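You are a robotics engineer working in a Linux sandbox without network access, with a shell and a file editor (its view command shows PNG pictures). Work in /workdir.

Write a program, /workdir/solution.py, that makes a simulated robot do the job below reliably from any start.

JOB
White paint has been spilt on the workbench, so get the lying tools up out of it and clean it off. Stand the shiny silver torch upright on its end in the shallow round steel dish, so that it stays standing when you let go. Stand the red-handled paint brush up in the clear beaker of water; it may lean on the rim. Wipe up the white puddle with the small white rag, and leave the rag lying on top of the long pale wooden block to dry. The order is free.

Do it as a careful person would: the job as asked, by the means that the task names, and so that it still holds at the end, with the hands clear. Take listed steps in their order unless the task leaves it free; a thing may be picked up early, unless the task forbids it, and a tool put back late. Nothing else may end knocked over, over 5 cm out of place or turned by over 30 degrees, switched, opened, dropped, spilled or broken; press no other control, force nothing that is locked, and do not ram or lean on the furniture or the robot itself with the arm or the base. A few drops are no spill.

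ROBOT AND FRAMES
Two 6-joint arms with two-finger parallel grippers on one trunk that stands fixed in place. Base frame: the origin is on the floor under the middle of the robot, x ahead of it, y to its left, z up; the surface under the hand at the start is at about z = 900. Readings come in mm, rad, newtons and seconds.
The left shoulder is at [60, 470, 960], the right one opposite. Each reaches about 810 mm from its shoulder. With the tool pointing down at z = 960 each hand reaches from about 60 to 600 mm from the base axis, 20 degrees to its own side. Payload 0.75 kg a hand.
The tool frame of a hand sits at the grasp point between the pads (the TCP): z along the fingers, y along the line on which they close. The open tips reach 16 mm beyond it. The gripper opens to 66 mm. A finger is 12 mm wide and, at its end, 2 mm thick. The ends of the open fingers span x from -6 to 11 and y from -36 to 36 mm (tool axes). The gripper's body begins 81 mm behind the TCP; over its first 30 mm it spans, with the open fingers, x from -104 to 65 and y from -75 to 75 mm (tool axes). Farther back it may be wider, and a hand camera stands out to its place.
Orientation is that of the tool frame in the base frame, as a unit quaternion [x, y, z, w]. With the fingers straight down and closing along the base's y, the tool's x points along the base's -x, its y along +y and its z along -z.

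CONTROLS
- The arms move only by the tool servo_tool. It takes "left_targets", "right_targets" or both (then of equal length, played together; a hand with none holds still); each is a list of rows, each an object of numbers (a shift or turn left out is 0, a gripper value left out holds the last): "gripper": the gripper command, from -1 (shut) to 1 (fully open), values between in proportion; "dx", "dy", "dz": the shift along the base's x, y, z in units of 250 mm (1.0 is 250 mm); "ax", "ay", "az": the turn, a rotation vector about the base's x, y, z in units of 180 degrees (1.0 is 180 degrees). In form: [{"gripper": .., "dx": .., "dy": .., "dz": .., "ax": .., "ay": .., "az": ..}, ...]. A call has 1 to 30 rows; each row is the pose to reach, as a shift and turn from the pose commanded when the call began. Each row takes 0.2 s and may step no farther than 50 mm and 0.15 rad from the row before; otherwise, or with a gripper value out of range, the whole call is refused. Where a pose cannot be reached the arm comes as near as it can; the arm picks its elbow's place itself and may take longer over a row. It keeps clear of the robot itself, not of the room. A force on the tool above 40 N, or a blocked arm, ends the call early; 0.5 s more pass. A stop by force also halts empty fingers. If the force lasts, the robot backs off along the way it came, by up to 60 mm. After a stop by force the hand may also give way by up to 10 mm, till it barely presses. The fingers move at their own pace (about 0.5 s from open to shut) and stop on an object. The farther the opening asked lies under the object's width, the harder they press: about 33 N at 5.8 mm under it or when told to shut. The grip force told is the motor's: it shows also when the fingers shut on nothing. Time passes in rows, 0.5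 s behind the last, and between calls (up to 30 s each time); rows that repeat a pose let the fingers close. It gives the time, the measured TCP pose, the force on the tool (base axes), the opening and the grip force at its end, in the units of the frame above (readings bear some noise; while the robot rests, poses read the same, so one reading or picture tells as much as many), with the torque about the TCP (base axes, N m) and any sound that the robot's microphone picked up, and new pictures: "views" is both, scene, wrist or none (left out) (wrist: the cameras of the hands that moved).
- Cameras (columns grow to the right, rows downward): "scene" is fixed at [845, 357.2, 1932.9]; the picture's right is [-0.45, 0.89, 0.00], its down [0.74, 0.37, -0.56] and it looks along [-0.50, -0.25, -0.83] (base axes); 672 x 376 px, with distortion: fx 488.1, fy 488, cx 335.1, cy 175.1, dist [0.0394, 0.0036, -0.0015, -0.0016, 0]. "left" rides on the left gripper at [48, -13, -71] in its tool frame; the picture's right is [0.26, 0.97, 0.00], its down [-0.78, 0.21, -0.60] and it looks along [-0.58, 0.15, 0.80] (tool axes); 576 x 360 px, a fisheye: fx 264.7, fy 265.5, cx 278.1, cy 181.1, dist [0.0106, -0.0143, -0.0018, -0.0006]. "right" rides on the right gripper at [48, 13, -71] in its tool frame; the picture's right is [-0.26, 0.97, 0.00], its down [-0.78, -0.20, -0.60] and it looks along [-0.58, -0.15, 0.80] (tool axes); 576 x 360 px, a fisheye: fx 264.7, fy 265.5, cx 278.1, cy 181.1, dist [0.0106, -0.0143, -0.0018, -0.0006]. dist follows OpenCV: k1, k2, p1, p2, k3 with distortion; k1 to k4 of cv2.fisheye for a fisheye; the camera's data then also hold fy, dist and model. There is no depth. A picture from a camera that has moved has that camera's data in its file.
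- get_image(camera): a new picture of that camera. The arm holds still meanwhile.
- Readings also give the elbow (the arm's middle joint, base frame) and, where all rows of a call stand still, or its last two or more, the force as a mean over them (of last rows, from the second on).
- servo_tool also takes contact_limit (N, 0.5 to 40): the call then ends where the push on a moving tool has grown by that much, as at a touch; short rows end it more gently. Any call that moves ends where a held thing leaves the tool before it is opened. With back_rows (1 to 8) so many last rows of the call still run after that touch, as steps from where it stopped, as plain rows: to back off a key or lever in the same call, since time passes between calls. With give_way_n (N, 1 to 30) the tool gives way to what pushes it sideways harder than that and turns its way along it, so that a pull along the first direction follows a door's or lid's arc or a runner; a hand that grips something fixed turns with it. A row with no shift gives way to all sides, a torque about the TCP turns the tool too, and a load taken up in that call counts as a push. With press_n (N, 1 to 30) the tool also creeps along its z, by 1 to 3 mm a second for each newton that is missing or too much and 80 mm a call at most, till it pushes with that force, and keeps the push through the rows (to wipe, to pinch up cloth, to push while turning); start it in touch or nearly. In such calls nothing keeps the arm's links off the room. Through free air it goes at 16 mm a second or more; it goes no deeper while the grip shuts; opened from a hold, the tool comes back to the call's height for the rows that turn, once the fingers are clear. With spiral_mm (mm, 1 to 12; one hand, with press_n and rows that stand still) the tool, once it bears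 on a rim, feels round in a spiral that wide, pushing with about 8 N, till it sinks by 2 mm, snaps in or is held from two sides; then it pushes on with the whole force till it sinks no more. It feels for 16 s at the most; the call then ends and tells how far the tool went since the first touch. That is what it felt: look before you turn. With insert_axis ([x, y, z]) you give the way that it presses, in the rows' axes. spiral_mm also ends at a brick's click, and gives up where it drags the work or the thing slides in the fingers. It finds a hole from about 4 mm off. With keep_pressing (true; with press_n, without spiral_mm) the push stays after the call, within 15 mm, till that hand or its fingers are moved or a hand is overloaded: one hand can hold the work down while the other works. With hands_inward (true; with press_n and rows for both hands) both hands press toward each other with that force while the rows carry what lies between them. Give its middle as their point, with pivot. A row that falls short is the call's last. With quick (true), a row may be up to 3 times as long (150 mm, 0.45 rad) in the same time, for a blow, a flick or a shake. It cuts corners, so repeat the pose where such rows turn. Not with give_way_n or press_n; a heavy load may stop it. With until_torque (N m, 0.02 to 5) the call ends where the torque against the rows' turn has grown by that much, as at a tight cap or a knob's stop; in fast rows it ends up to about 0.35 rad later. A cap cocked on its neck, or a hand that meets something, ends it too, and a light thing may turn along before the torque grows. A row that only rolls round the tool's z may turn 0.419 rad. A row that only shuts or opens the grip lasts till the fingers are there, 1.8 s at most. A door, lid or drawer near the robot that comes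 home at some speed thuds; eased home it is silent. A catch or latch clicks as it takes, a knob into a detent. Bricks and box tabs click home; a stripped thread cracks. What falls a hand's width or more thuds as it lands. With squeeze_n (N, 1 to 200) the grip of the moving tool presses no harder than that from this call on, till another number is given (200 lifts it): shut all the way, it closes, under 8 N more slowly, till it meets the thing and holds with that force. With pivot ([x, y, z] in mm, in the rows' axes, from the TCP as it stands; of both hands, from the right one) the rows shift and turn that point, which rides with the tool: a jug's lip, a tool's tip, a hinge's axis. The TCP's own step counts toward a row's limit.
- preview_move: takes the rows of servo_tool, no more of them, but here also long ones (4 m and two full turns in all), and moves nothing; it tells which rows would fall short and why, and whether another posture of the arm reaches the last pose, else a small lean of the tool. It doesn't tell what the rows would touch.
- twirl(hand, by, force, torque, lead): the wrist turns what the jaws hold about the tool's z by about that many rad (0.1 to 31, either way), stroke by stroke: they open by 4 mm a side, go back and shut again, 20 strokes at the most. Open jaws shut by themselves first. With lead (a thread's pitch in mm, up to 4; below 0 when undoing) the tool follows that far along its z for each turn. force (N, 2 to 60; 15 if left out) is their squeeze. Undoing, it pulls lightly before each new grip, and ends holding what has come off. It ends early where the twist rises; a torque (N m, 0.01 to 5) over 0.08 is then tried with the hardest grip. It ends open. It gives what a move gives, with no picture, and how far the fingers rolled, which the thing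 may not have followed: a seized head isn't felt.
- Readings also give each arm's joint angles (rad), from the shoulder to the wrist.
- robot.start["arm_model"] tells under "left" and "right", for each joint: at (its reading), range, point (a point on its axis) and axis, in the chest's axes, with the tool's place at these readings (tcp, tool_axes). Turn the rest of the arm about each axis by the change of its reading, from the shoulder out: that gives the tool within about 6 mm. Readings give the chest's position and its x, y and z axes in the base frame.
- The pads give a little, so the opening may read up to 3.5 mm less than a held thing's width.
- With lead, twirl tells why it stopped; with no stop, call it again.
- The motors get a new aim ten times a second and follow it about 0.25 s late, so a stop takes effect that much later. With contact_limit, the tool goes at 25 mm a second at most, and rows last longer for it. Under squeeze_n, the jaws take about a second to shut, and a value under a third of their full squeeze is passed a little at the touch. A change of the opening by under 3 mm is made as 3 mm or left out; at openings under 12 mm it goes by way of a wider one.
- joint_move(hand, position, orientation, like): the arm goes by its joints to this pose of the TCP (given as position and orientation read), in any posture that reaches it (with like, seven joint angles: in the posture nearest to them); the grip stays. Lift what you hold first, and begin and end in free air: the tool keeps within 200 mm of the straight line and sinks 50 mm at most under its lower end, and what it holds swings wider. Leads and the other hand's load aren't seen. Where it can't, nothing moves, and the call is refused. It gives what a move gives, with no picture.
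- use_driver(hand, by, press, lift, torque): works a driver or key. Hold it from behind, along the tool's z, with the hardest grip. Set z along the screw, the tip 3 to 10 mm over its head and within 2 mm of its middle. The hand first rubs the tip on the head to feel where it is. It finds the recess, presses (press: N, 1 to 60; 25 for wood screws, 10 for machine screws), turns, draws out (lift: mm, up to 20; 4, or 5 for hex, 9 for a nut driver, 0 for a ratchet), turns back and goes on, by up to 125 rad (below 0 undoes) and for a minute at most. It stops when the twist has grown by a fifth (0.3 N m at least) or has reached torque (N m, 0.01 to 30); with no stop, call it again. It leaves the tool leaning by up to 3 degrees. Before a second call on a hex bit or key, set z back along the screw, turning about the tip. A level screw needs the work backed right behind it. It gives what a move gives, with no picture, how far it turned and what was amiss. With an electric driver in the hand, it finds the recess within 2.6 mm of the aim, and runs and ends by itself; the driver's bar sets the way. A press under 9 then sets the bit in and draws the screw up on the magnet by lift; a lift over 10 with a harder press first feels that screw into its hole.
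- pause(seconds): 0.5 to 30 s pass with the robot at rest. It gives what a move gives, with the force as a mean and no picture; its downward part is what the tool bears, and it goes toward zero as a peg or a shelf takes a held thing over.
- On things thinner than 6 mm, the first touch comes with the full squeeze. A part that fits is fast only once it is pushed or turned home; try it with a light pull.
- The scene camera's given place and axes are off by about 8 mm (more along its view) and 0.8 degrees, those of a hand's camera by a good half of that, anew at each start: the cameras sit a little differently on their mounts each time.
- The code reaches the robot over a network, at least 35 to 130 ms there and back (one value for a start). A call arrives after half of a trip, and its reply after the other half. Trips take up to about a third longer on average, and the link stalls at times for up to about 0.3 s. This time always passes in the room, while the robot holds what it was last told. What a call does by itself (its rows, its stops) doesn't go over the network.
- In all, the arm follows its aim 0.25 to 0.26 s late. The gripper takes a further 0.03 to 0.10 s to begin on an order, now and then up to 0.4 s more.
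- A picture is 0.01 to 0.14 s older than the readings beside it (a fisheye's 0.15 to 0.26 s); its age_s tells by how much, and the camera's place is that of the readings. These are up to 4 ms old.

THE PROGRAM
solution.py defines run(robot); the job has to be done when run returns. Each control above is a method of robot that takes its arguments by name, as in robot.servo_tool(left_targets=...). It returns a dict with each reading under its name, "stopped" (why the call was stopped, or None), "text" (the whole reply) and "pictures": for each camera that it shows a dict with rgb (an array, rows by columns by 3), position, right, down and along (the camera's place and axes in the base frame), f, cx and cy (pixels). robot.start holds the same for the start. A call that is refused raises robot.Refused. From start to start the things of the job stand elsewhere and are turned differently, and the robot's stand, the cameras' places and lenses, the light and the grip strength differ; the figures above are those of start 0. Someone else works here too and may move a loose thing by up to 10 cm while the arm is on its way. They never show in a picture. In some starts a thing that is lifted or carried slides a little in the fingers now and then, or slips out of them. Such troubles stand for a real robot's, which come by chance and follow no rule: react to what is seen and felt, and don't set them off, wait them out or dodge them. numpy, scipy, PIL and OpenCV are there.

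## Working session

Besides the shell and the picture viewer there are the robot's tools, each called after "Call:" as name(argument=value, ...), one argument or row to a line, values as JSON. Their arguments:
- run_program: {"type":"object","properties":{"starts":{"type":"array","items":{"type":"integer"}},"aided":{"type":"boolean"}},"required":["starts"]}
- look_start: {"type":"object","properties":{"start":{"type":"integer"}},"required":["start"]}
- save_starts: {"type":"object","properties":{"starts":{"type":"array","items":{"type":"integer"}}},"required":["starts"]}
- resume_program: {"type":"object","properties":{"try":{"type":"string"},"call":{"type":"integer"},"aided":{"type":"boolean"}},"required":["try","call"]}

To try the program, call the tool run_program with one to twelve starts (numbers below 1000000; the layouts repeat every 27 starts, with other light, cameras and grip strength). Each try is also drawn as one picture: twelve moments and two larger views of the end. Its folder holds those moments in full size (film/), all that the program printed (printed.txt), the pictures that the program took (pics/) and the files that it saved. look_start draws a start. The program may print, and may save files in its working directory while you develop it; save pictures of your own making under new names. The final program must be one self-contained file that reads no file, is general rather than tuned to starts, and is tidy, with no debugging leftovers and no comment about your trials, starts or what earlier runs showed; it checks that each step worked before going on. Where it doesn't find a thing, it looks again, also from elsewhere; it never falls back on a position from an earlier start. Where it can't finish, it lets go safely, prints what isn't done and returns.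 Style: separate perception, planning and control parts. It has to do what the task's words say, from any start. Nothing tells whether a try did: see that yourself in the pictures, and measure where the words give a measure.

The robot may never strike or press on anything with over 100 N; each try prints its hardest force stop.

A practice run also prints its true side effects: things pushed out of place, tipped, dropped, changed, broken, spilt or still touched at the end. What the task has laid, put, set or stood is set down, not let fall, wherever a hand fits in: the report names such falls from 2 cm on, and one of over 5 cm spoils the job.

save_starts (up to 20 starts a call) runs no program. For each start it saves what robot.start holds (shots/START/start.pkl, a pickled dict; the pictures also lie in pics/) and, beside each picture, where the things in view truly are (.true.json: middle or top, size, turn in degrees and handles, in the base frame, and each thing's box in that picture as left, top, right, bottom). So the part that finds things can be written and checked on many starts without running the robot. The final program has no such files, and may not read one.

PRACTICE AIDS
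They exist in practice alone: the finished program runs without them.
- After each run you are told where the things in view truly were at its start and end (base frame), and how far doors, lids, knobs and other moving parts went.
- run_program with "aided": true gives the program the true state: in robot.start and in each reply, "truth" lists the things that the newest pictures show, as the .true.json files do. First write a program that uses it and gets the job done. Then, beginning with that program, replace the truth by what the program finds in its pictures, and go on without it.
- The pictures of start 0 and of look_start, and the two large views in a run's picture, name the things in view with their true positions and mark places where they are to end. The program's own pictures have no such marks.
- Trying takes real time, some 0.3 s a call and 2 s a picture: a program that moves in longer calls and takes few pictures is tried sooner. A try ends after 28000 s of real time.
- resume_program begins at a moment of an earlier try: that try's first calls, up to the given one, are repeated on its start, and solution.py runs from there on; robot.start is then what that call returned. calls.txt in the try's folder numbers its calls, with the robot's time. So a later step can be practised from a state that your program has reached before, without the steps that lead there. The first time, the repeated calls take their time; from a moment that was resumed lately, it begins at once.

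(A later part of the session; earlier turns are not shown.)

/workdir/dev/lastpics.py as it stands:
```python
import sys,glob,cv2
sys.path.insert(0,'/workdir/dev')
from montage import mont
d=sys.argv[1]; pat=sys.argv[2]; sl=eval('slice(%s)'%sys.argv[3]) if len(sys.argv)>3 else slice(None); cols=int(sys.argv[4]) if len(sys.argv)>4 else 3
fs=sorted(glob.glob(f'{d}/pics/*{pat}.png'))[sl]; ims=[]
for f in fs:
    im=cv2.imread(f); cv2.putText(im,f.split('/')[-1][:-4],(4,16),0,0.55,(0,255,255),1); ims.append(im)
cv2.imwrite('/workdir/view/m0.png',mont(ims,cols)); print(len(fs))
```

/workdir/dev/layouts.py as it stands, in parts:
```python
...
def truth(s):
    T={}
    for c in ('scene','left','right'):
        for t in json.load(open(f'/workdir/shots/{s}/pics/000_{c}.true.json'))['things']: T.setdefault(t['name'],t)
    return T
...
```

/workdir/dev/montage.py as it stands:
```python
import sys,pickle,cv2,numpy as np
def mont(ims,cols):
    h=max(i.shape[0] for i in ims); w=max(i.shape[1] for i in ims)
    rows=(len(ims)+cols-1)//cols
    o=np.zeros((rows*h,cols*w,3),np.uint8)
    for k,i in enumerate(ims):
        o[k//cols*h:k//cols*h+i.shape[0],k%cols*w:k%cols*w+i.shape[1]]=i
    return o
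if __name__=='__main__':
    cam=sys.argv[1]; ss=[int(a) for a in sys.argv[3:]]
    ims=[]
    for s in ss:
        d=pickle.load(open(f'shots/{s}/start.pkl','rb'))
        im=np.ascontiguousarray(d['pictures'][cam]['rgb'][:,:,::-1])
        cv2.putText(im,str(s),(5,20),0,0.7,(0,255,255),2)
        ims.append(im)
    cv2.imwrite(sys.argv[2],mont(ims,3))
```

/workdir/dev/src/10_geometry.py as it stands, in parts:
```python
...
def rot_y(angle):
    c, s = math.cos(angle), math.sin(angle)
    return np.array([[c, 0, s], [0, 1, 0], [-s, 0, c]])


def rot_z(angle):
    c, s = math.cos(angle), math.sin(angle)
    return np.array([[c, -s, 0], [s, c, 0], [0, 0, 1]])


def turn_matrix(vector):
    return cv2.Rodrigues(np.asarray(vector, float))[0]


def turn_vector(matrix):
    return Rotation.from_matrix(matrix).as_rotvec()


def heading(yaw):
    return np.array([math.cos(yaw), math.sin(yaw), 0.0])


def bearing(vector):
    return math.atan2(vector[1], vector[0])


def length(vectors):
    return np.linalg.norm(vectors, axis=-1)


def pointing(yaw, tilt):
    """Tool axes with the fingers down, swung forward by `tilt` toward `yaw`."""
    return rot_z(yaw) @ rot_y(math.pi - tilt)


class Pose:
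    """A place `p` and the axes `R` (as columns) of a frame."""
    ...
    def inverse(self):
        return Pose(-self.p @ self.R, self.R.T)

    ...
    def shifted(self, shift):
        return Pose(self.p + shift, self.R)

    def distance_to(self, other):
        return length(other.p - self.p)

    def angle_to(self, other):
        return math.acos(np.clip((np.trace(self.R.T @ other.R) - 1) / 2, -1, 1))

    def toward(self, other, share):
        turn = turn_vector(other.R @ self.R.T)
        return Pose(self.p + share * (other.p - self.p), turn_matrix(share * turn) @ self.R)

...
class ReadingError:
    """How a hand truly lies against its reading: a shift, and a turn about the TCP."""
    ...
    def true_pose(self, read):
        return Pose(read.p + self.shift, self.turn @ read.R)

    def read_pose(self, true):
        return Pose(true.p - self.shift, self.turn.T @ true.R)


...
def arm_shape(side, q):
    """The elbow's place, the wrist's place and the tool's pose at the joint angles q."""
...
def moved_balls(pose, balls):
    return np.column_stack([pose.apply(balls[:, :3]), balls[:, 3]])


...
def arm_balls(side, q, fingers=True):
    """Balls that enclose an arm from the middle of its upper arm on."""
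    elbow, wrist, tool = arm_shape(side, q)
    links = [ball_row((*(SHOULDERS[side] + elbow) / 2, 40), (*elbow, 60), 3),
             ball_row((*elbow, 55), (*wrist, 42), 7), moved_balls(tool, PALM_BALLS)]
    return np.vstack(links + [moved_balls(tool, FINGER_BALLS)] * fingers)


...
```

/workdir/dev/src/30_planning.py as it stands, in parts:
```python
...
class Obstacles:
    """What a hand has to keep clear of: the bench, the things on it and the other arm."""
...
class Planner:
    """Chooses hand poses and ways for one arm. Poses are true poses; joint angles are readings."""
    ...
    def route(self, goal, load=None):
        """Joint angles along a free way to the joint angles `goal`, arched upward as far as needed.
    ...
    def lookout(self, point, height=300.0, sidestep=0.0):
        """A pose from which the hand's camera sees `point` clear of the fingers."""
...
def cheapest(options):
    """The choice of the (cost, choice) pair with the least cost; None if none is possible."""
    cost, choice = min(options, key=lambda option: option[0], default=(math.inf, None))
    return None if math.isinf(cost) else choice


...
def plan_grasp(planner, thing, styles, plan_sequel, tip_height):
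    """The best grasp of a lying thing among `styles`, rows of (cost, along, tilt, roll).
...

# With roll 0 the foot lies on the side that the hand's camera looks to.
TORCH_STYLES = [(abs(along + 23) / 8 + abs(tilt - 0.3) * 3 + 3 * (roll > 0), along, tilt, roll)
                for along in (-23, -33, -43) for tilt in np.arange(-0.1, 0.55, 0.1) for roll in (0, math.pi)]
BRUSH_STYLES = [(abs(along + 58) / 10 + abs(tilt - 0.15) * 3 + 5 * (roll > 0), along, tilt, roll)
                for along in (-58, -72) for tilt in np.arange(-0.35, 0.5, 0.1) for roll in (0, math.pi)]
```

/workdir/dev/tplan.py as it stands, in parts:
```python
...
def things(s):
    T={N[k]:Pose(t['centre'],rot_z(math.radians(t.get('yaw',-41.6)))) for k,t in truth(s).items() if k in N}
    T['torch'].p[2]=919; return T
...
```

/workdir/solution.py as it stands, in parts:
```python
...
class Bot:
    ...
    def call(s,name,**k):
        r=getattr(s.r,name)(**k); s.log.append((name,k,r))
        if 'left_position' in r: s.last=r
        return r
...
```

```bash
cd /workdir && cat > dev/src/20_views.py <<'E'


# ======================================================================================
# Perception: pictures, and where their cameras truly were
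# ======================================================================================

class Grid:
    """A raster over the bench, with rows along x and columns along y."""

    def __init__(self, low, high, step):
        self.low, self.step = np.array(low[:2], float), step
        axes = [np.arange(a, b, step) for a, b in zip(low[:2], high[:2])]
        self.xy = np.stack(np.meshgrid(*axes, indexing="ij"), axis=-1)

    @classmethod
    def around(cls, point, reach, step):
        return cls(point[:2] - reach, point[:2] + reach + step / 2, step)

    def at_height(self, z):
        return np.dstack([self.xy, np.full(self.xy.shape[:2], z)])

    def place(self, index):
        return self.low + np.asarray(index) * self.step


def blurred(image, sigma):
    return cv2.GaussianBlur(image, (0, 0), sigma)


def grown(mask, pixels):
    """The mask grown by so many pixels; shrunk if the number is negative."""
    disc = cv2.getStructuringElement(cv2.MORPH_ELLIPSE, (2 * abs(pixels) + 1,) * 2)
    return (cv2.dilate if pixels > 0 else cv2.erode)(mask.astype(np.uint8), disc) > 0


class View:
    """A picture with its camera. `tcp` is the read place of the hand that carries the camera, if any."""

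    def __init__(self, picture, tcp=None):
        self.rgb = np.asarray(picture["rgb"], np.float32)
        u, _, v = np.linalg.svd(np.array([picture["right"], picture["down"], picture["along"]], float).T)
        self.nominal = self.pose = Pose(picture["position"], u @ v)
        self.focal = np.array([picture["f"], picture.get("fy", picture["f"])])
        self.centre = np.array([picture["cx"], picture["cy"]])
        self.dist = np.array(picture["dist"], float)
        self.fisheye = picture.get("model") == "fisheye"
        self.pivot = self.nominal.p if tcp is None else tcp
        self.spread = np.repeat((8.0, 0.014) if tcp is None else (6.0, 0.06), 3)
        self.correction = np.zeros(6)
        self.free = np.ones(self.rgb.shape[:2], bool)
        if self.fisheye:
            rows, columns = np.indices(self.free.shape)
            self.free = np.hypot(columns - self.centre[0], rows - self.centre[1]) < 1.04 * self.focal[0]

    def pose_with(self, correction):
        turn = turn_matrix(correction[3:])
        return Pose(self.pivot + correction[:3] + turn @ (self.nominal.p - self.pivot), turn @ self.nominal.R)

    def correct(self, correction):
        self.correction, self.pose = correction, self.pose_with(correction)

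    def directions(self, points):
        """The points in the camera's own axes."""
        return (np.asarray(points, float) - self.pose.p) @ self.pose.R

    def project(self, points):
        x, y, z = np.moveaxis(self.directions(points), -1, 0)
        k = self.dist
        if self.fisheye:
            radius = np.hypot(x, y) + 1e-9
            angle = np.minimum(np.arctan2(radius, z), 1.5)
            a2 = angle * angle
            scale = angle * (1 + a2 * (k[0] + a2 * (k[1] + a2 * (k[2] + a2 * k[3])))) / radius
            u, v = x * scale, y * scale
        else:
            x, y = np.clip(x / np.maximum(z, 1), -2, 2), np.clip(y / np.maximum(z, 1), -2, 2)
            r2 = x * x + y * y
            scale = 1 + r2 * (k[0] + r2 * (k[1] + r2 * k[4]))
            u = x * scale + 2 * k[2] * x * y + k[3] * (r2 + 2 * x * x)
            v = y * scale + 2 * k[3] * x * y + k[2] * (r2 + 2 * y * y)
        return np.stack([u, v], axis=-1) * self.focal + self.centre

    def sample(self, images, points):
        """The values of each image at a 2-D array of points; zero outside the picture."""
        pixels = self.project(points).astype(np.float32)
        return [cv2.remap(np.asarray(image, np.float32), pixels, None, cv2.INTER_LINEAR) for image in images]

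    def pixel_size(self, points):
        """How much of a level surface one pixel spans at these points."""
        offset = np.asarray(points) - self.pose.p
        distance = length(offset)
        return distance / self.focal[0] * np.sqrt(distance / np.maximum(np.abs(offset[..., 2]), 1))

    def hide(self, corners):
        """Marks what the convex body with these corners covers."""
        corners = corners[self.directions(corners)[:, 2] > 5]
        if len(corners) > 2:
            covered = np.zeros(self.free.shape, np.uint8)
            cv2.fillConvexPoly(covered, cv2.convexHull(self.project(corners).round().astype(np.int32)), 1)
            self.free &= covered == 0

    def hide_balls(self, balls):
        shell = np.array([v for v in itertools.product((-1, 0, 1), repeat=3) if any(v)], float)
        for ball in balls:
            self.hide(ball[:3] + ball[3] * shell / length(shell)[:, None])


def robust_fit(residuals, start, spread, scales):
    """Fits parameters to 2-D residuals that hold outliers; a prior of width `spread` draws them to zero."""
    x = np.array(start, float)
    for scale in np.repeat(scales, 3):
        r = residuals(x)
        slope = np.stack([(residuals(x + step) - r) * 1e3 for step in np.diag(spread * 1e-3)], axis=-1)
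        weight = 1 / (1 + (r * r).sum(axis=1) / scale ** 2)
        normal = np.einsum("n,nai,naj->ij", weight, slope, slope) + np.eye(len(x))
        x -= spread * np.linalg.solve(normal, np.einsum("n,nai,na->i", weight, slope, r) + x / spread)
    return x


def bench_hits(camera, directions):
    """Where rays, given in the camera's own axes, meet the bench top."""
    rays = directions @ camera.R.T
    return (camera.p + rays * (BENCH - camera.p[2]) / rays[:, 2:])[:, :2]


def on_bench(xy, height=0.0):
    xy = np.asarray(xy)[..., :2]
    return np.concatenate([xy, np.full((*xy.shape[:-1], 1), BENCH + height)], axis=-1)


class BenchMap:
    """The mottling of the bench top from above. Matching it tells where a camera truly is.

    It is built from several views at once, which are corrected against each other on the way.
    """

    GRID = Grid((240, -640), (880, 620), 2.0)
    PATCH = 11
    PASSES = ((44, (10, 4, 1.5)), (12, (2, 1)), (6, (1, 0.7)))

    def __init__(self, views):
        for search, scales in self.PASSES:
            textures = [self._texture(view) for view in views]
            ties = []
            for i, j in itertools.combinations(range(len(views)), 2):
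                here, there = self._match(textures[i], textures[j], search)
                ties.append((i, j, views[i].directions(on_bench(here)), views[j].directions(on_bench(there))))

            def residuals(x):
                cameras = [view.pose_with(part) for view, part in zip(views, x.reshape(-1, 6))]
                shrink = [(view.nominal.p[2] - BENCH) / (camera.p[2] - BENCH)
                          for view, camera in zip(views, cameras)]
                return np.vstack([(bench_hits(cameras[i], a) - bench_hits(cameras[j], b))
                                  * math.sqrt(abs(shrink[i] * shrink[j])) for i, j, a, b in ties])

            x = robust_fit(residuals, np.concatenate([view.correction for view in views]),
                           np.concatenate([view.spread for view in views]), scales)
            for view, part in zip(views, x.reshape(-1, 6)):
                view.correct(part)
        self.total = self.weight = np.zeros(self.GRID.xy.shape[:2], np.float32)
        for view in views:
            self.add(view)

    def add(self, view):
        texture, seen = self._texture(view)
        weight = (seen / np.maximum(view.pixel_size(self.GRID.at_height(BENCH)), 1.0) ** 2).astype(np.float32)
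        self.total, self.weight = self.total + weight * texture, self.weight + weight

    def register(self, view):
        """Corrects the view's camera. Returns False, and leaves it as it was, if too little matches."""
        known = (self.total / np.maximum(self.weight, 1e-6), self.weight > 0)
        first_guess = view.correction
        for search, scales in self.PASSES:
            seen, mapped = self._match(self._texture(view), known, search)
            directions = view.directions(on_bench(seen))

            def residuals(x):
                return bench_hits(view.pose_with(x), directions) - mapped

            view.correct(robust_fit(residuals, view.correction, view.spread, scales))
        view.inliers = int((length(residuals(view.correction)) < 1.5).sum())
        view.matches = len(seen)
        if view.inliers < 12:
            view.correct(first_guess)
        return view.inliers >= 12

    def _texture(self, view):
        """The fine light and dark of the bare bench, and where the view shows it."""
        points = self.GRID.at_height(BENCH)
        gray = view.rgb.mean(axis=2)
        level = np.median(gray[view.free])
        bare = view.free & (gray > 0.3 * level) & (gray < 2 * level) & (np.ptp(view.rgb, axis=2) < 0.3 * gray + 3)
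        shade, seen = view.sample([np.log(blurred(gray, 0.7) + 5), grown(bare, -2)], points)
        seen = (seen > 0.99) & (length(points - view.pose.p) < 2.4 * (view.pose.p[2] - BENCH))
        mask = seen.astype(np.float32)
        fine, coarse = (blurred(shade * mask, mm / self.GRID.step) / (blurred(mask, mm / self.GRID.step) + 1e-3)
                        for mm in (1.5, 7))
        return np.clip(fine - coarse, -0.08, 0.08) * mask, seen

    def _match(self, first, second, search):
        """Places in the first texture and the places in the second that look the same."""
        (a, a_seen), (b, b_seen) = first, second
        half, reach = self.PATCH, self.PATCH + int(search / self.GRID.step)
        a_share, b_share = (cv2.blur(m.astype(np.float32), (2 * half + 1,) * 2) for m in (a_seen, b_seen))
        usable = np.argwhere((a_share > 0.75) & (b_share > 0.5))
        inside = ((usable >= half) & (usable < np.array(a.shape) - half)).all(axis=1)
        stride = int(np.clip(math.sqrt(len(usable) / 150), 4, 14))
        pairs = []
        for i, j in usable[inside & (usable % stride == 0).all(axis=1)]:
            top, left = max(i - reach, 0), max(j - reach, 0)
            score = cv2.matchTemplate(b[top:i + reach + 1, left:j + reach + 1],
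                                      a[i - half:i + half + 1, j - half:j + half + 1], cv2.TM_CCOEFF_NORMED)
            _, best, _, (x, y) = cv2.minMaxLoc(score)
            if best > 0.5 and 0 < x < score.shape[1] - 1 and 0 < y < score.shape[0] - 1:
                pairs.append((i, j, top + half + y + peak_offset(*score[y - 1:y + 2, x]),
                              left + half + x + peak_offset(*score[y, x - 1:x + 2])))
        pairs = np.reshape(pairs, (-1, 4))
        return self.GRID.place(pairs[:, :2]), self.GRID.place(pairs[:, 2:])


def peak_offset(before, peak, after):
    return 0.5 * (before - after) / min(before - 2 * peak + after, -1e-6)
E
cat > dev/src/40_control.py <<'E'


# ======================================================================================
# Control
# ======================================================================================

class Setback(Exception):
    """A step did not go as planned; the job looks again and decides anew."""


class Link:
    """The robot's controls, with the newest readings kept."""

    def __init__(self, robot):
        self.robot, self.readings = robot, dict(robot.start)

    def call(self, control, **arguments):
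        try:
            reply = getattr(self.robot, control)(**arguments)
        except self.robot.Refused as refusal:
            raise Setback(f"the robot refused a call: {refusal}") from refusal
        self.readings.update(reply)
        return reply

    def rest(self, seconds=0.5):
        self.call("pause", seconds=seconds)

    def picture(self, camera):
        return self.call("get_image", camera=camera)["pictures"][camera]


def spaced(poses, step, turn):
    """Poses along the path through `poses`, at most `step` and `turn` apart, without the first."""
    marks = np.cumsum([0] + [max(a.distance_to(b) / step, a.angle_to(b) / turn, 1e-6)
                             for a, b in zip(poses, poses[1:])])
    places = np.interp(np.linspace(0, marks[-1], math.ceil(marks[-1]) + 1)[1:], marks, np.arange(len(poses)))
    return [poses[i].toward(poses[i + 1], place - i)
            for place in places for i in [min(int(place), len(poses) - 2)]]


class Hand:
    """One arm with its gripper. Its methods take true poses and allow for the reading error."""

    ROWS_PER_CALL = 24

    def __init__(self, link, side):
        self.link, self.side, self.error = link, side, NO_ERROR

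    def _reading(self, name):
        return np.array(self.link.readings[f"{self.side}_{name}"], float)

    @property
    def read(self):
        return Pose(self._reading("position"), Rotation.from_quat(self._reading("orientation")).as_matrix())

    @property
    def pose(self):
        return self.error.true_pose(self.read)

    @property
    def q(self):
        return np.delete(self._reading("joint angles"), 2) * JOINT_SIGNS[self.side]

    @property
    def gap(self):
        return float(self._reading("finger_gap"))

    def _servo(self, rows, **options):
        return self.link.call("servo_tool", **{f"{self.side}_targets": rows}, **options)["stopped"]

    def _play(self, targets, **options):
        """Sends read poses as rows. Counted from the measured pose, they make up for the joints' lag."""
        here = self.read
        rows = [(*(target.p - here.p) / 250, *turn_vector(target.R @ here.R.T) / math.pi) for target in targets]
        return self._servo([dict(zip(("dx", "dy", "dz", "ax", "ay", "az"), map(float, row))) for row in rows],
                           **options)

    def _follow(self, path, step, turn):
        """Follows read poses. Joint friction alone can cause a stop, so only a repeated stop counts."""
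        last_stop = None
        while path:
            targets = spaced([self.read] + path, step, turn)
            batch = math.ceil(len(targets) / math.ceil(len(targets) / self.ROWS_PER_CALL))
            stopped = self._play(targets[:batch])
            if not stopped:
                path = targets[batch:]
                continue
            here = self.read
            if "left the tool" in stopped:
                raise Setback("the thing slipped out of the fingers")
            if last_stop is not None and here.distance_to(last_stop) < 12 and here.angle_to(last_stop) < 0.1:
                raise Setback(f"the {self.side} arm is blocked")
            last_stop = here
            nearest = np.argmin([here.distance_to(t) / step + here.angle_to(t) / turn for t in targets[:batch]])
            path = targets[min(nearest + 1, len(targets) - 1):]

    def travel(self, way, gently=False):
        """Follows a way given in joint angles."""
        path = [arm_shape(self.side, q)[2] for q in way[1:]]
        self._follow(path, *((22, 0.08) if gently else (36, 0.11)))

    def slide(self, *goals, step=12.0):
        """Goes on straight lines through the goals, `step` mm in each row of 0.2 s."""
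        self._follow([self.error.read_pose(goal) for goal in goals], step, 0.06)

    def settle(self, goal, within=2.5):
        """Goes to the goal and works off what the soft joints leave over."""
        for _ in range(4):
            if self.pose.distance_to(goal) < within and self.pose.angle_to(goal) < 0.02:
                break
            self.slide(goal)

    def lower(self, goal, limit):
        """Goes slowly toward the goal till something pushes back with `limit` N. Tells if it did."""
        targets = spaced([self.read, self.error.read_pose(goal)], 4.0, 0.03)
        stopped = self._play(targets[:self.ROWS_PER_CALL], contact_limit=limit)
        if stopped and "left the tool" in stopped:
            raise Setback("the thing slipped out of the fingers")
        return bool(stopped)

    def grip(self, gap):
        """Moves the fingers toward an opening and waits for them."""
        self._servo([{"gripper": 2 * gap / FULL_GAP - 1}] * 2)
E
cat > dev/src/45_eyes.py <<'E'


class Eyes:
    """Takes pictures and keeps what is known of the bench: its map and where the things are."""

    def __init__(self, link, hands):
        self.link, self.hands = link, hands
        self.map = None
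        self.things = {}

    def view(self, camera):
        """A new view. One from a hand's camera also brings that hand's reading error up to date."""
        self.link.rest()
        hand = self.hands.get(camera)
        view = View(self.link.picture(camera), None if hand is None else hand.read.p)
        if self.map is not None:
            if hand is None:
                view.correct(self.scene_correction)
            elif self.map.register(view):
                hand.error = ReadingError(view.correction[:3], turn_matrix(view.correction[3:]))
            else:
                view.correct(np.concatenate([hand.error.shift, turn_vector(hand.error.turn)]))
        return view

    def build_map(self, views):
        self.map = BenchMap(views)
        self.scene_correction = views[0].correction
E
cat > dev/src/50_job.py <<'E'


# ======================================================================================
# The job
# ======================================================================================

PARKED = {side: Pose(SHOULDERS[side] + (220, 0, 240), pointing(0, 0)) for side in SIDES}
SURVEY = (("left", (450, 400)), ("left", (470, 130)), ("right", (450, -380)), ("right", (450, -110)))


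class Job:
    def __init__(self, robot):
        self.link = Link(robot)
        self.hands = {side: Hand(self.link, side) for side in SIDES}
        self.eyes = Eyes(self.link, self.hands)
        self.things = self.eyes.things

    def planner(self, hand, without=()):
        other = next(h for h in self.hands.values() if h is not hand)
        return Planner(hand.side, hand.q, hand.error, Obstacles(self.things, arm_balls(other.side, other.q), without))

    def go(self, hand, goal, held=None, hold=None):
        """Takes the hand to a pose by a free way."""
        planner = self.planner(hand, [held])
        joints = None if goal is None else planner.joints(goal)
        if joints is None:
            raise Setback(f"the {hand.side} arm cannot reach the place")
        hand.travel(planner.route(joints, held and moved_balls(hold, THING_BALLS[held])), gently=bool(held))

    def park(self, hand):
        if hand.read.distance_to(PARKED[hand.side]) > 30:
            self.go(hand, hand.error.true_pose(PARKED[hand.side]))

    def survey(self):
        for hand in self.hands.values():
            self.park(hand)
        views = [self.eyes.view("scene")]
        for side in SIDES:
            hand = self.hands[side]
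            for point in (on_bench(xy) for s, xy in SURVEY if s == side):
                self.go(hand, self.planner(hand).lookout(point))
                views.append(self.eyes.view(side))
            self.park(hand)
        self.eyes.build_map(views)

    def pick(self, hand, name, styles, sequel, tip_height, gap=0):
        looked = False
        for _ in range(5):
            planner = self.planner(hand, [name])
            _, grasp = plan_grasp(planner, self.things[name], styles, lambda h: sequel(planner, h), tip_height)
            if grasp is None:
                raise Setback(f"no grasp of the {name} is within reach")
            if looked and hand.pose.distance_to(grasp.look) < 45 and hand.pose.angle_to(grasp.look) < 0.4:
                break
            self.go(hand, grasp.look)
            self.eyes.view(hand.side); DEV.note('look ' + name, hand, grasp.look)
            looked = True
        hand.settle(grasp.tool.shifted(42 * UP)); DEV.note('above', hand, grasp.tool.shifted(42 * UP))
        hand.slide(grasp.tool.shifted(8 * UP), step=8); DEV.note('down', hand, grasp.tool.shifted(8 * UP))
        hand.slide(grasp.tool, step=4)
        self.eyes.view(hand.side); DEV.note('at ' + name, hand, grasp.tool)
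        hand.grip(gap)
        self.eyes.view(hand.side); DEV.note('shut ' + name, hand, grasp.tool)
        hold = hand.pose.inverse() @ self.things[name]
        hand.slide(hand.pose.shifted(70 * UP))
        self.eyes.view(hand.side); DEV.note('lifted ' + name, hand, held=(name, hold))
        return hold

    def stand(self, hand, name, vessel, styles, options):
        hold = self.pick(hand, name, styles, lambda p, h: options(p, h, self.things[vessel]), 2)
        placing = cheapest(options(self.planner(hand, [name]), hold, self.things[vessel]))
        back = -heading(bearing(placing.seat.R[:, 2])) * 130
        self.go(hand, placing.hover.shifted(back + 20 * UP), name, hold)
        self.eyes.view(hand.side); DEV.note('short of ' + vessel, hand, held=(name, hold))
        hand.slide(placing.hover.shifted(10 * UP), step=20)
        self.eyes.view(hand.side); DEV.note('hover ' + vessel, hand, placing.hover, held=(name, hold))
        hand.settle(placing.hover)
        self.eyes.view(hand.side); DEV.note('hover ' + vessel, hand, placing.hover, held=(name, hold))
        hand.slide(placing.seat.shifted(14 * UP), step=8); DEV.note('near', hand, placing.seat.shifted(14 * UP))
        if name == 'torch':
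            touched = hand.lower(placing.seat.shifted(-10 * UP), 10)
        else:
            touched = hand.lower(placing.seat, 10)
        self.eyes.view(hand.side); DEV.note('seat %s' % touched, hand, placing.seat, held=(name, hold))
        hand.grip(FULL_GAP)
        self.eyes.view(hand.side); DEV.note('open', hand, placing.seat, held=(name, hold))
        hand.slide(placing.away)
        self.eyes.view(hand.side); DEV.note('away', hand, placing.away, held=(name, hold))
        self.park(hand)
        self.eyes.view('scene')
        self.go(hand, self.planner(hand).lookout(self.things[vessel].p))
        self.eyes.view(hand.side); DEV.note('check ' + name, hand)
        self.park(hand)

    def do(self):
        self.survey()
        for a in (('left', 'torch', 'dish', TORCH_STYLES, torch_options),
                  ('right', 'brush', 'beaker', BRUSH_STYLES, brush_options)):
            try:
                self.stand(self.hands[a[0]], *a[1:])
            except Setback as setback:
                print('setback', setback)
                self.eyes.view(a[0]); self.eyes.view('scene')
                self.hands[a[0]].grip(FULL_GAP)
                self.park(self.hands[a[0]])


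def run(robot):
    Job(robot).do()
E
python - <<'E'
p='/workdir/dev/src/30_planning.py'; s=open(p).read()
i=s.index('# With roll 0 the foot')
s=s[:i]+'''# With roll 0 the foot lies on the side that the hand's camera looks to.
TORCH_STYLES = [(abs(along + 23) / 8 + abs(tilt - 0.3) * 3, along, tilt, 0)
                for along in (-23, -33, -43) for tilt in np.arange(-0.1, 0.55, 0.1)]
BRUSH_STYLES = [(abs(along + 58) / 10 + abs(tilt - 0.15) * 3, along, tilt, 0)
                for along in (-58, -72) for tilt in np.arange(-0.35, 0.5, 0.1)]
'''
open(p,'w').write(s)
E
cat > dev/devtail.py <<'E'


# ---- development only ----
import pickle, traceback
np.set_printoptions(precision=1, suppress=True, linewidth=200)
NAMES = {'torch': 'torch', 'steel parts dish': 'dish', 'paint brush': 'brush', 'water beaker': 'beaker', 'white rag': 'rag', 'maple offcut': 'block'}
class DEV:
    log = []; job = None; view = None; truth = {}; use_truth = USE_TRUTH
    @staticmethod
    def take(reply):
        t = reply.get('truth')
        if not t: return
        if isinstance(t, dict): t = t.get('things', [])
        for th in t:
            n = NAMES.get(th['name'])
            if not n: continue
            DEV.truth[n] = th
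            if DEV.use_truth and DEV.job is not None:
                tilt = math.radians(th.get('tilt', 0) or 0) if n in ('torch', 'brush') else 0
                P = Pose(th['centre'], rot_z(math.radians(th.get('yaw', -41.6))) @ rot_y(tilt))
                if n == 'torch' and P.p[2] < 925: P.p[2] = 919.5
                DEV.job.things[n] = P
    @staticmethod
    def note(tag, hand=None, goal=None, held=None):
        o = '%d t%.0f %s' % (len(DEV.log), DEV.job.link.readings['clock'], tag)
        if hand is not None:
            P = hand.pose
            if goal is not None: o += ' err%s%s' % (P.p - goal.p, np.degrees(turn_vector(P.R @ goal.R.T)))
            o += ' F%s gap%.1f E%s%s n%s' % (hand._reading('wrist_force').round(), hand.gap, hand.error.shift, np.degrees(turn_vector(hand.error.turn)), getattr(DEV.view, 'inliers', ''))
            if held and held[0] in DEV.truth:
                T = P @ held[1]; th = DEV.truth[held[0]]
                o += ' held%s tilt%.0f | true%s yaw%s tilt%s' % (T.p, math.degrees(math.asin(-T.R[2, 0])), th['centre'], th.get('yaw'), th.get('tilt'))
        print(o)
        DEV.log[-1][3].setdefault('notes', []).append(tag)
        if held: DEV.log[-1][3]['held'] = (held[0], held[1].p, held[1].R)
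_call = Link.call
def call(self, control, **k):
    r = _call(self, control, **k); DEV.log.append((control, k, r, {})); DEV.take(r)
    if r.get('stopped') and 'as much as was asked' not in r['stopped']: print(len(DEV.log), 'STOP', r['stopped'][:110])
    return r
Link.call = call
_view = Eyes.view
def view(self, camera, *a, **k):
    v = _view(self, camera, *a, **k); DEV.view = v
    DEV.log[-1][3].update(correction=v.correction, inliers=getattr(v, 'inliers', None), matches=getattr(v, 'matches', None))
    return v
Eyes.view = view
_init = Job.__init__
def init(self, robot):
    _init(self, robot); DEV.job = self; DEV.log.append(('start', {}, robot.start, {})); DEV.take(robot.start)
Job.__init__ = init
_run = run
def run(robot):
    try: _run(robot)
    except Exception: traceback.print_exc(); print(traceback.format_exc())
    finally: pickle.dump(DEV.log, open('log.pkl', 'wb'))
E
cat > dev/build.sh <<'E'
#!/bin/bash
# build.sh final | dev | truth
cd /workdir
if [ "$1" = final ]; then cat dev/src/*.py > solution.py
else cat dev/src/*.py > solution.py; [ "$1" = truth ] && echo "USE_TRUTH = True" >> solution.py || echo "USE_TRUTH = False" >> solution.py; cat dev/devtail.py $2 >> solution.py; fi
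python -c "import ast;ast.parse(open('solution.py').read())"
E
chmod +x dev/build.sh; dev/build.sh truth; python -c "
import pickle; log=pickle.load(open('runs/004_start0/log.pkl','rb')); print(type(log[0][2]['truth']), str(log[0][2]['truth'])[:300])"
```

```text
<class 'list'> [{'name': 'torch', 'centre': [336.0, 98.0, 922.0], 'size': [167.0, 44.0, 44.0], 'yaw': -74.0, 'tilt': 0, 'foot_top_z': [900.0, 944.0], 'handles': [[329.0, 120.0, 918.0]]}, {'name': 'steel parts dish', 'centre': [525.0, 92.0, 921.0], 'size': [150.0, 146.0, 42.0], 'yaw': -100.0, 'tilt': 0, 'foot_top_z
```

Call:
run_program(
  starts=[3],
  aided=true,
)

```text
start 3: the program ran to its end; ended at 139 s after 108 calls; force stops 1, the hardest at 40 N; side effects: none; picture: runs/015_start3/film.png
truly, at the start (base frame, mm): torch middle [392.0, 215.0, 922.0], turned 65.0 degrees; steel parts dish middle [619.0, 94.0, 921.0], turned -95.0 degrees; paint brush middle [406.0, -328.0, 908.0], turned -57.0 degrees; water beaker middle [481.0, -70.0, 960.0], turned -96.0 degrees; white rag middle [545.0, 241.0, 903.0], its own corners [[492.0, 257.0, 903.0], [564.0, 193.0, 903.0], [597.0, 223.0, 903.0], [525.0, 287.0, 903.0]], 100% lying open; maple offcut middle [351.0, 403.0, 910.0], turned 54.0 degrees; old bridge plate middle [550.0, 500.0, 906.0], turned -90.0 degrees; guitar neck middle [154.0, -771.0, 992.0], turned -21.0 degrees; inner neck holder bar middle [209.0, -807.0, 1020.0], turned to -0.0 degrees (shut 0.0, open 110.0); sanding block middle [578.0, -539.0, 910.0], turned -42.0 degrees; high E guitar string middle [274.0, -824.0, 944.0]; B guitar string middle [250.0, -821.0, 941.0]; G guitar string middle [232.0, -815.0, 933.0]; outer neck holder bar middle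 [45.0, -746.0, 980.0], turned to 0.6 degrees (shut 0.0, open 110.0); D guitar string middle [227.0, -820.0, 930.0]; dull control plate middle [640.0, 480.0, 901.0], turned -95.0 degrees
truly, at the end (base frame, mm): torch middle [607.0, 99.0, 996.0], turned -49.0 degrees; steel parts dish middle [619.0, 94.0, 921.0], turned -95.0 degrees; paint brush middle [395.0, -339.0, 908.0], turned -61.0 degrees; water beaker middle [481.0, -70.0, 960.0], turned -96.0 degrees; white rag middle [545.0, 241.0, 903.0], its own corners [[492.0, 257.0, 903.0], [564.0, 193.0, 903.0], [597.0, 223.0, 903.0], [525.0, 287.0, 903.0]], 100% lying open; maple offcut middle [351.0, 403.0, 910.0], turned 54.0 degrees; guitar neck middle [154.0, -771.0, 992.0], turned -21.0 degrees; inner neck holder bar middle [209.0, -807.0, 1020.0], turned to -0.0 degrees (shut 0.0, open 110.0); old bridge plate middle [550.0, 500.0, 906.0], turned -90.0 degrees; sanding block middle [578.0, -539.0, 910.0], turned -42.0 degrees; outer neck holder bar middle [45.0, -746.0, 980.0], turned to 0.6 degrees (shut 0.0, open 110.0); high E guitar string middle [274.0, -824.0, 944.0]; B guitar string middle [250.0, -821.0, 941.0]; G guitar string middle [232.0, -815.0, 933.0]; D guitar string middle [227.0, -820.0, 930.0]
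truly, parts that move: inner neck holder bar turns from 0 (shut) to 110 (open) degrees: -0 at the start, -0 to -0 on the way, -0 at the end; outer neck holder bar turns from 0 (shut) to 110 (open) degrees: 0.6 at the start, 0.6 to 0.6 on the way, 0.6 at the end; cleaner start key slides from 0 (shut) to 2 (open) mm: -0 at the start, -0 to -0 on the way, -0 at the end; cleaner lid turns from 0 (shut) to 105 (open) degrees: -0 at the start, -0 to -0 on the way, -0 at the end; buffing wheel turns from 0 (shut) to 360 (open) degrees: 0 at the start, 0 to 0 on the way, 0 at the end; sixth tuning peg turns from 0 (shut) to 360 (open) degrees: 0 at the start, 0 to 0 on the way, 0 at the end; kitchen scale tare button slides from 0 (shut) to 2 (open) mm: -0 at the start, -0 to -0 on the way, -0 at the end
2.  -2.2  0.2] n3 held[619.7  93.  988.6] tilt89 | true[607.0, 99.0, 996.0] yaw-49.0 tilt93
56 t66 away err[  3.6  -2.5 -18.1][0.3 2.2 0. ] F[18. -8. -2.] gap65.8 E[-11.6 -13.1   0.6][ 2.  -2.2  0.2] n6 held[ 582.9  144.9 1012.6] tilt88 | true[607.0, 99.0, 996.0] yaw-49.0 tilt93
63 t78 check torch F[11. -5. 11.] gap65.8 E[-2.4 -6.6 -3. ][2.  0.3 1.2] n108
67 t84 look brush err[-3.7 29.4 14.6][-3.9 -2.1  6.1] F[2. 1. 6.] gap65.9 E[-0.3 29.2 12.1][-3.1 -1.9  5.9] n38
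70 t88 above err[ 0.5  0.1 -1.9][ 0.   0.4 -0. ] F[-3. -1. -7.] gap65.9 E[-0.3 29.2 12.1][-3.1 -1.9  5.9] n38
71 t89 down err[ 3.1  1.2 11.6][ 1.  -1.1  0.2] F[2. 2. 6.] gap65.9 E[-0.3 29.2 12.1][-3.1 -1.9  5.9] n38
74 t92 at brush err[ 6.4 -0.2  0.9][-0.7  0.2  1.4] F[-0.  0. 23.] gap65.9 E[ 4.9 28.9  3.9][-3.8 -0.5  7. ] n32
75 STOP stopped in row 1 (right hand): the force on the tool passed its limit at 40 N (the readings are from after the
77 t94 shut brush err[ 5.5 -2.5 -1.3][1.1 0.2 2.5] F[1. 1. 4.] gap27.0 E[ 5.7 27.3  1.5][-1.7 -0.7  8. ] n31
80 t98 lifted brush F[ 0.  0. -8.] gap27.8 E[ 5.7 27.3  1.5][-1.7 -0.7  8. ] n2 held[ 394.5 -339.8  969.7] tilt-0 | true[395.0, -339.0, 908.0] yaw-61.0 tilt0
83 t104 short of beaker F[-11.  -2.  -7.] gap27.8 E[ 5.7 27.3  1.5][-1.7 -0.7  8. ] n2 held[ 446.7 -179.6 1186.8] tilt78 | true[395.0, -339.0, 908.0] yaw-61.0 tilt0
86 t108 hover beaker err[ 2.4 -1.5  7.3][ 0.   0.2 -0.3] F[-13.  -9.  -7.] gap27.8 E[ 5.7 27.3  1.5][-1.7 -0.7  8. ] n2 held[ 486.6  -60.  1168.1] tilt79 | true[395.0, -339.0, 908.0] yaw-61.0 tilt0
92 t112 hover beaker err[ 1.5  1.2 -4.7][-0.2  0.3  0.1] F[ 0. -1. -6.] gap27.8 E[ 5.7 27.3  1.5][-1.7 -0.7  8. ] n4 held[ 485.5  -57.6 1156.1] tilt78 | true[395.0, -339.0, 908.0] yaw-61.0 tilt0
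93 t116 near err[-7.3 -2.9 23. ][ 1.4 -1.7  0.1] F[1. 0. 5.] gap27.8 E[ 5.7 27.3  1.5][-1.7 -0.7  8. ] n4
96 t120 seat False err[-0.6 -1.1 -4. ][-0.3  0.3 -0.1] F[-7. -2.  1.] gap27.8 E[ 5.7 27.3  1.5][-1.7 -0.7  8. ] n3 held[ 483.4  -59.9 1011.8] tilt78 | true[395.0, -339.0, 908.0] yaw-61.0 tilt0
99 t123 open err[-0.3 -1.5 -4.3][-0.3  0.3 -0.1] F[-7. -2.  0.] gap65.8 E[ 5.7 27.3  1.5][-1.7 -0.7  8. ] n0 held[ 483.7  -60.3 1011.5] tilt78 | true[395.0, -339.0, 908.0] yaw-61.0 tilt0
102 t126 away err[  4.6   2.3 -11.5][-0.5  1.  -0.1] F[12.  7. -2.] gap65.8 E[ 5.7 27.3  1.5][-1.7 -0.7  8. ] n3 held[ 467.7 -119.9 1037.2] tilt78 | true[395.0, -339.0, 908.0] yaw-61.0 tilt0
108 t136 check brush F[3. 0. 8.] gap65.8 E[-6.5  9.6 19.6][-1.1 -1.3  3.8] n157
```

```bash
cd /workdir && head -14 runs/015_start3/printed.txt | cut -c1-210; python dev/lastpics.py runs/015_start3 left 1,13 4
```

```text
22 t25 look torch err[-17.8  -9.7   2.5][ 4.6 -1.7  0.6] F[-11.  14.  -4.] gap65.9 E[-11.5 -13.9   1.1][ 2.7 -2.3  0.6] n45
25 t28 above err[0.1 0.2 0.5][-0.3  0.  -0.1] F[ 14. -15.   2.] gap65.9 E[-11.5 -13.9   1.1][ 2.7 -2.3  0.6] n45
26 t30 down err[-1.4  1.5 12.1][-1.1 -0.9 -0.2] F[ 5. -5.  6.] gap65.9 E[-11.5 -13.9   1.1][ 2.7 -2.3  0.6] n45
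29 t33 at torch err[-0.1  0.8 -0.1][ 0.2 -0.1  0.4] F[-1.  3.  2.] gap65.9 E[-11.5 -13.9   1.1][ 2.7 -2.3  0.6] n3
32 t36 shut torch err[ 0.   1.2 -0.1][ 0.2 -0.2  0.4] F[ 4. -6.  8.] gap26.9 E[-11.5 -13.9   1.1][ 2.7 -2.3  0.6] n6
35 t39 lifted torch F[ -1.   2. -10.] gap26.9 E[-11.6 -13.1   0.6][ 2.  -2.2  0.2] n34 held[396.5 214.2 970.1] tilt2 | true[397.0, 213.0, 974.0] yaw65.0 tilt4
39 t47 short of dish F[ 2. -1.  4.] gap26.9 E[-11.6 -13.1   0.6][ 2.  -2.2  0.2] n2 held[ 537.9  201.4 1090.7] tilt88 | true[536.0, 203.0, 1101.0] yaw151.0 tilt87
42 t50 hover dish err[ 1.1  2.4 -0.6][0.8 1.  0.2] F[-21.   9.  -6.] gap26.9 E[-11.6 -13.1   0.6][ 2.  -2.2  0.2] n2 held[ 619.7   96.7 1054.9] tilt89 | true[618.0, 98.0, 1065.0] yaw156.0 tilt85
46 t54 hover dish err[ 0.7 -0.9  0.1][-0.2 -0.4 -0.1] F[ 6. -1.  4.] gap26.9 E[-11.6 -13.1   0.6][ 2.  -2.2  0.2] n2 held[ 619.8   93.1 1055.6] tilt90 | true[618.0, 95.0, 1066.0] yaw162.0 tilt87
47 t56 near err[-2.1  0.2  4.5][-0.1 -0.2  0.1] F[5. 0. 4.] gap26.9 E[-11.6 -13.1   0.6][ 2.  -2.2  0.2] n2
50 t59 seat False err[ 0.2 -1.  -9.4][-0.3 -0.3  0.1] F[ 3. -1.  5.] gap26.9 E[-11.6 -13.1   0.6][ 2.  -2.2  0.2] n1 held[619.3  92.9 988.1] tilt90 | true[616.0, 94.0, 998.0] yaw164.0 tilt87
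53 t62 open err[ 0.4 -1.  -9. ][-0.2 -0.7 -0.1] F[1. 0. 1.] gap65.8 E[-11.6 -13.1   0.6][ 2.  -2.2  0.2] n3 held[619.7  93.  988.6] tilt89 | true[607.0, 99.0, 996.0] yaw-49.0 tilt93
56 t66 away err[  3.6  -2.5 -18.1][0.3 2.2 0. ] F[18. -8. -2.] gap65.8 E[-11.6 -13.1   0.6][ 2.  -2.2  0.2] n6 held[ 582.9  144.9 1012.6] tilt88 | true[607.0, 99.0, 996.0] yaw-49.0 tilt93
63 t78 check torch F[11. -5. 11.] gap65.8 E[-2.4 -6.6 -3. ][2.  0.3 1.2] n108
12
```

View /workdir/view/m0.png

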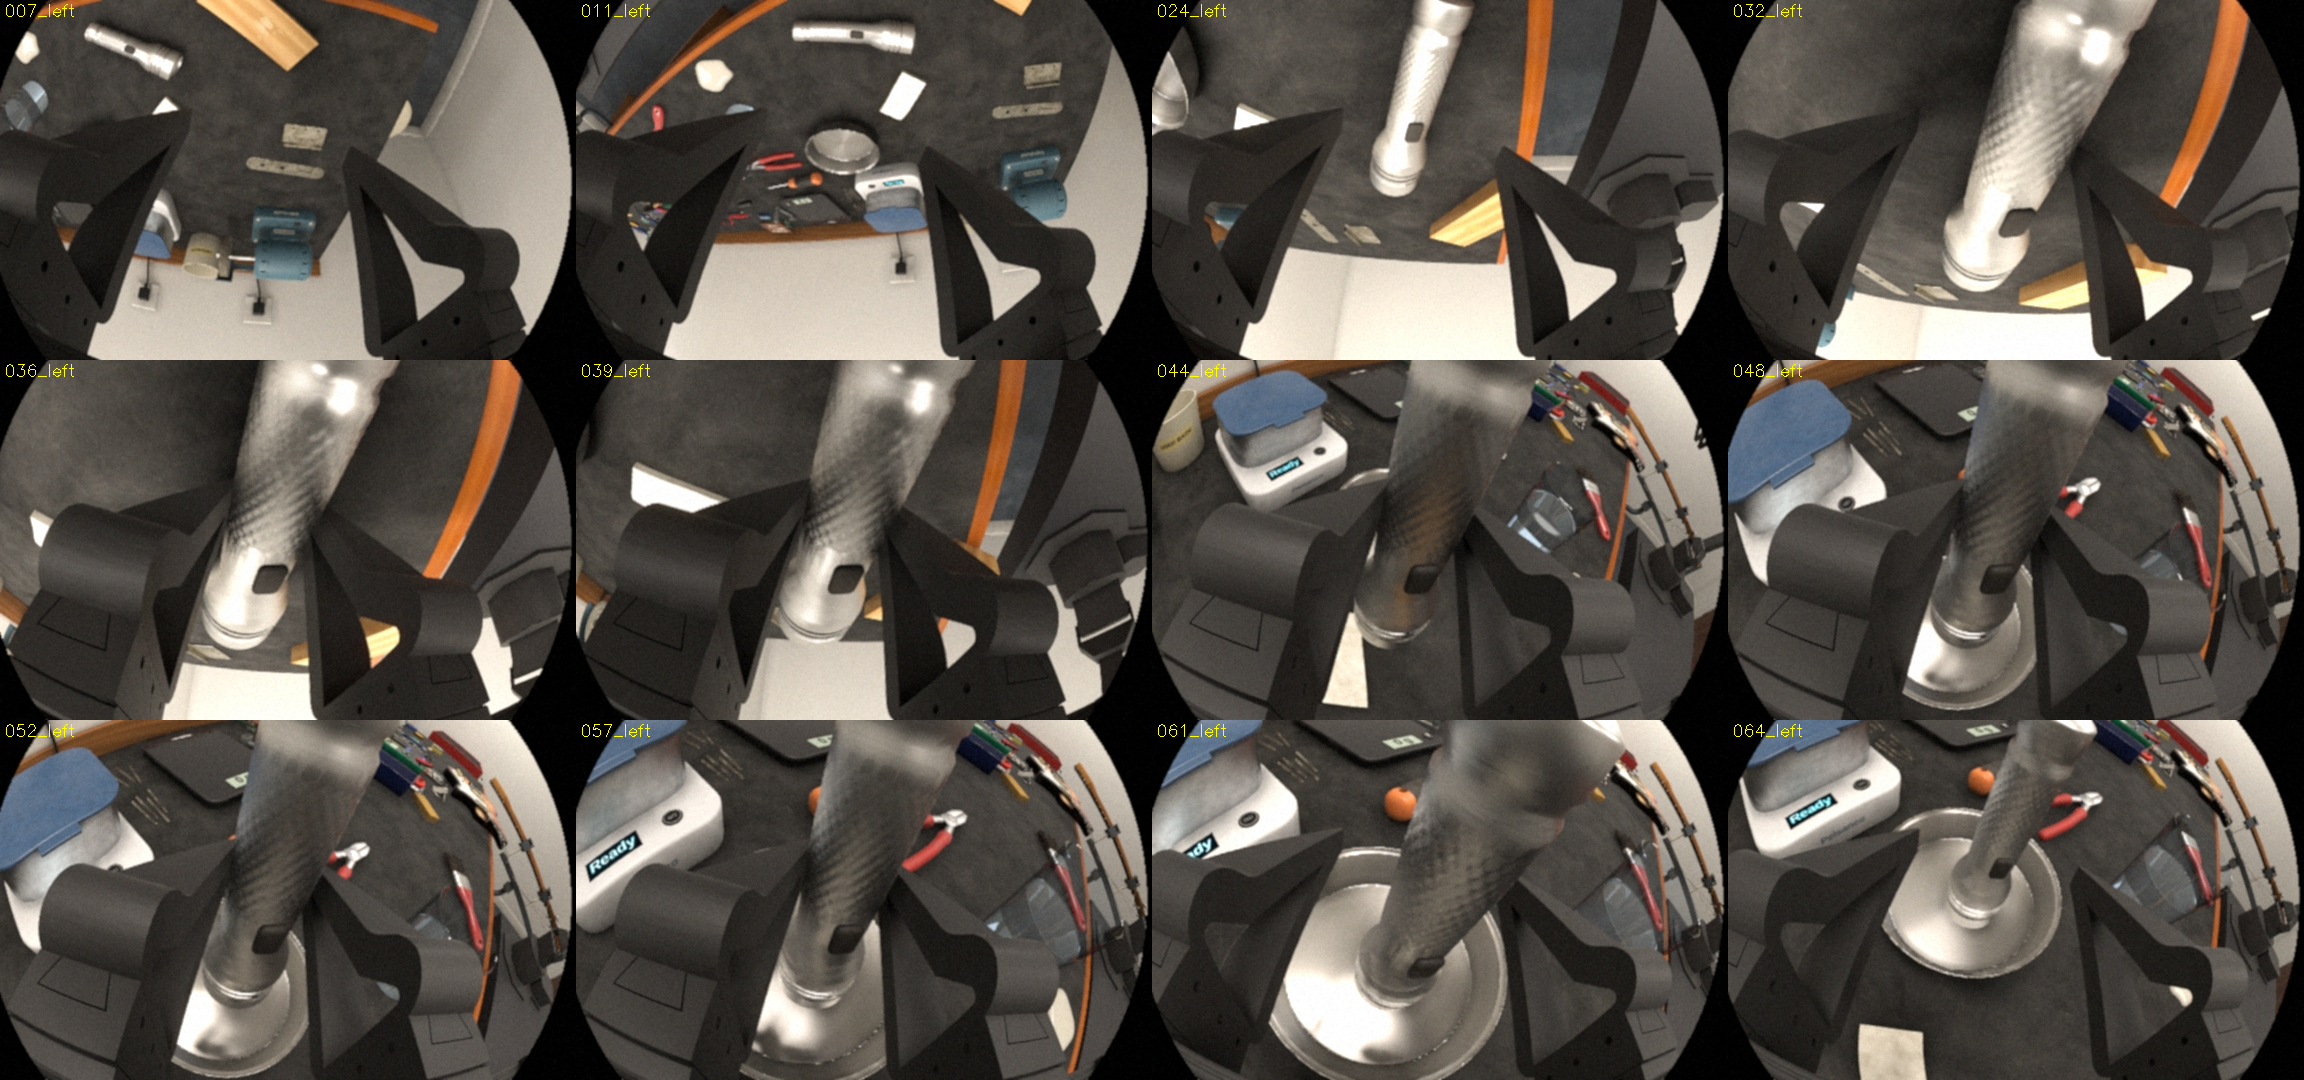

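```bash
cd /workdir && cat > dev/lib.py <<'E'
import sys,time,glob,pickle,json; sys.path.insert(0,'/workdir/dev')
from montage import mont
for f in sorted(glob.glob('/workdir/dev/src/*.py')): exec(compile(open(f).read(),f,'exec'))
np.set_printoptions(precision=1,suppress=True,linewidth=200)
NAMES={'torch':'torch','steel parts dish':'dish','paint brush':'brush','water beaker':'beaker','white rag':'rag','maple offcut':'block'}
class Shot: pass
class FakeLink:
    def __init__(s,r): s.readings=r
def shots(run):
    """every get_image of a run, with the readings at that time"""
    log=pickle.load(open(run+'/log.pkl','rb')); st={}; out=[]; T={}
    for i,(n,k,r,ex) in enumerate(log):
        st={**st,**{a:b for a,b in r.items() if a not in('pictures','truth')}}
        for t in r.get('truth') or []:
            if t['name'] in NAMES: T={**T,NAMES[t['name']]:t}
        if n!='get_image': continue
        s=Shot(); s.i=i+1; s.cam=k['camera']; s.pic=r['pictures'][s.cam]; s.hands={h:Hand(FakeLink(st),h) for h in SIDES}; s.hand=s.hands.get(s.cam)
        s.ex=ex; s.truth=T; s.seen=[NAMES[t['name']] for t in r.get('truth') or [] if t['name'] in NAMES]; s.notes=' '.join(ex.get('notes',[])); s.t=st['clock']; out.append(s)
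    return out
def bgr(v): return np.ascontiguousarray(np.clip(v,0,255).astype(np.uint8)[:,:,::-1])
def save(ims,cols,name='m0'): cv2.imwrite(f'/workdir/view/{name}.png',mont(ims,cols))
E
cat > dev/t1.py <<'E'
exec(open('/workdir/dev/lib.py').read())
S=shots(sys.argv[1])[:5]
V=[View(s.pic,s.hand and s.hand.read.p) for s in S]
t=time.time(); M=BenchMap(V); print(time.time()-t)
for s,v in zip(S,V): print(s.cam,v.correction[:3],np.degrees(v.correction[3:]), s.hand and s.hand.read.p)
T=[M._texture(v) for v in V]
for i,j in itertools.combinations(range(5),2):
    a,b=M._match(T[i],T[j],6); print(i,j,len(a),(length(a-b)<1.5).sum(),end=' | ')
ims=[]
for v,t in zip(V,T):
    o=v.sample([v.rgb],M.GRID.at_height(BENCH))[0]*1.5; o[~t[1]]*=(1,0.6,0.6); ims.append(bgr(o))
ims.append(bgr(np.dstack([M.total/np.maximum(M.weight,1e-6)*1500+128]*3)))
save(ims,3)
E
python dev/t1.py runs/015_start3
```

```text
1.4998691082000732
scene [-5.   6.9  5.8] [ 1.1  1.7 -0.7] None
left [ 0.5 -7.5 -0.3] [2.5 0.5 1.4] [ 325.1  422.7 1202.4]
left [-0.2 -6.4 -0.4] [ 2.  -0.4  1.6] [ 306.   268.  1202.1]
right [9.4 3.2 4.6] [-1.6 -0.3  3.7] [ 324.9 -408.  1201.3]
right [-6.8  6.9 18.7] [-1.2 -1.4  3.9] [ 294.4 -256.  1202.7]
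0 1 17 10 | 0 2 2 1 | 0 3 0 0 | 0 4 0 0 | 1 2 157 112 | 1 3 5 1 | 1 4 0 0 | 2 3 3 2 | 2 4 2 2 | 3 4 146 129 | 
```

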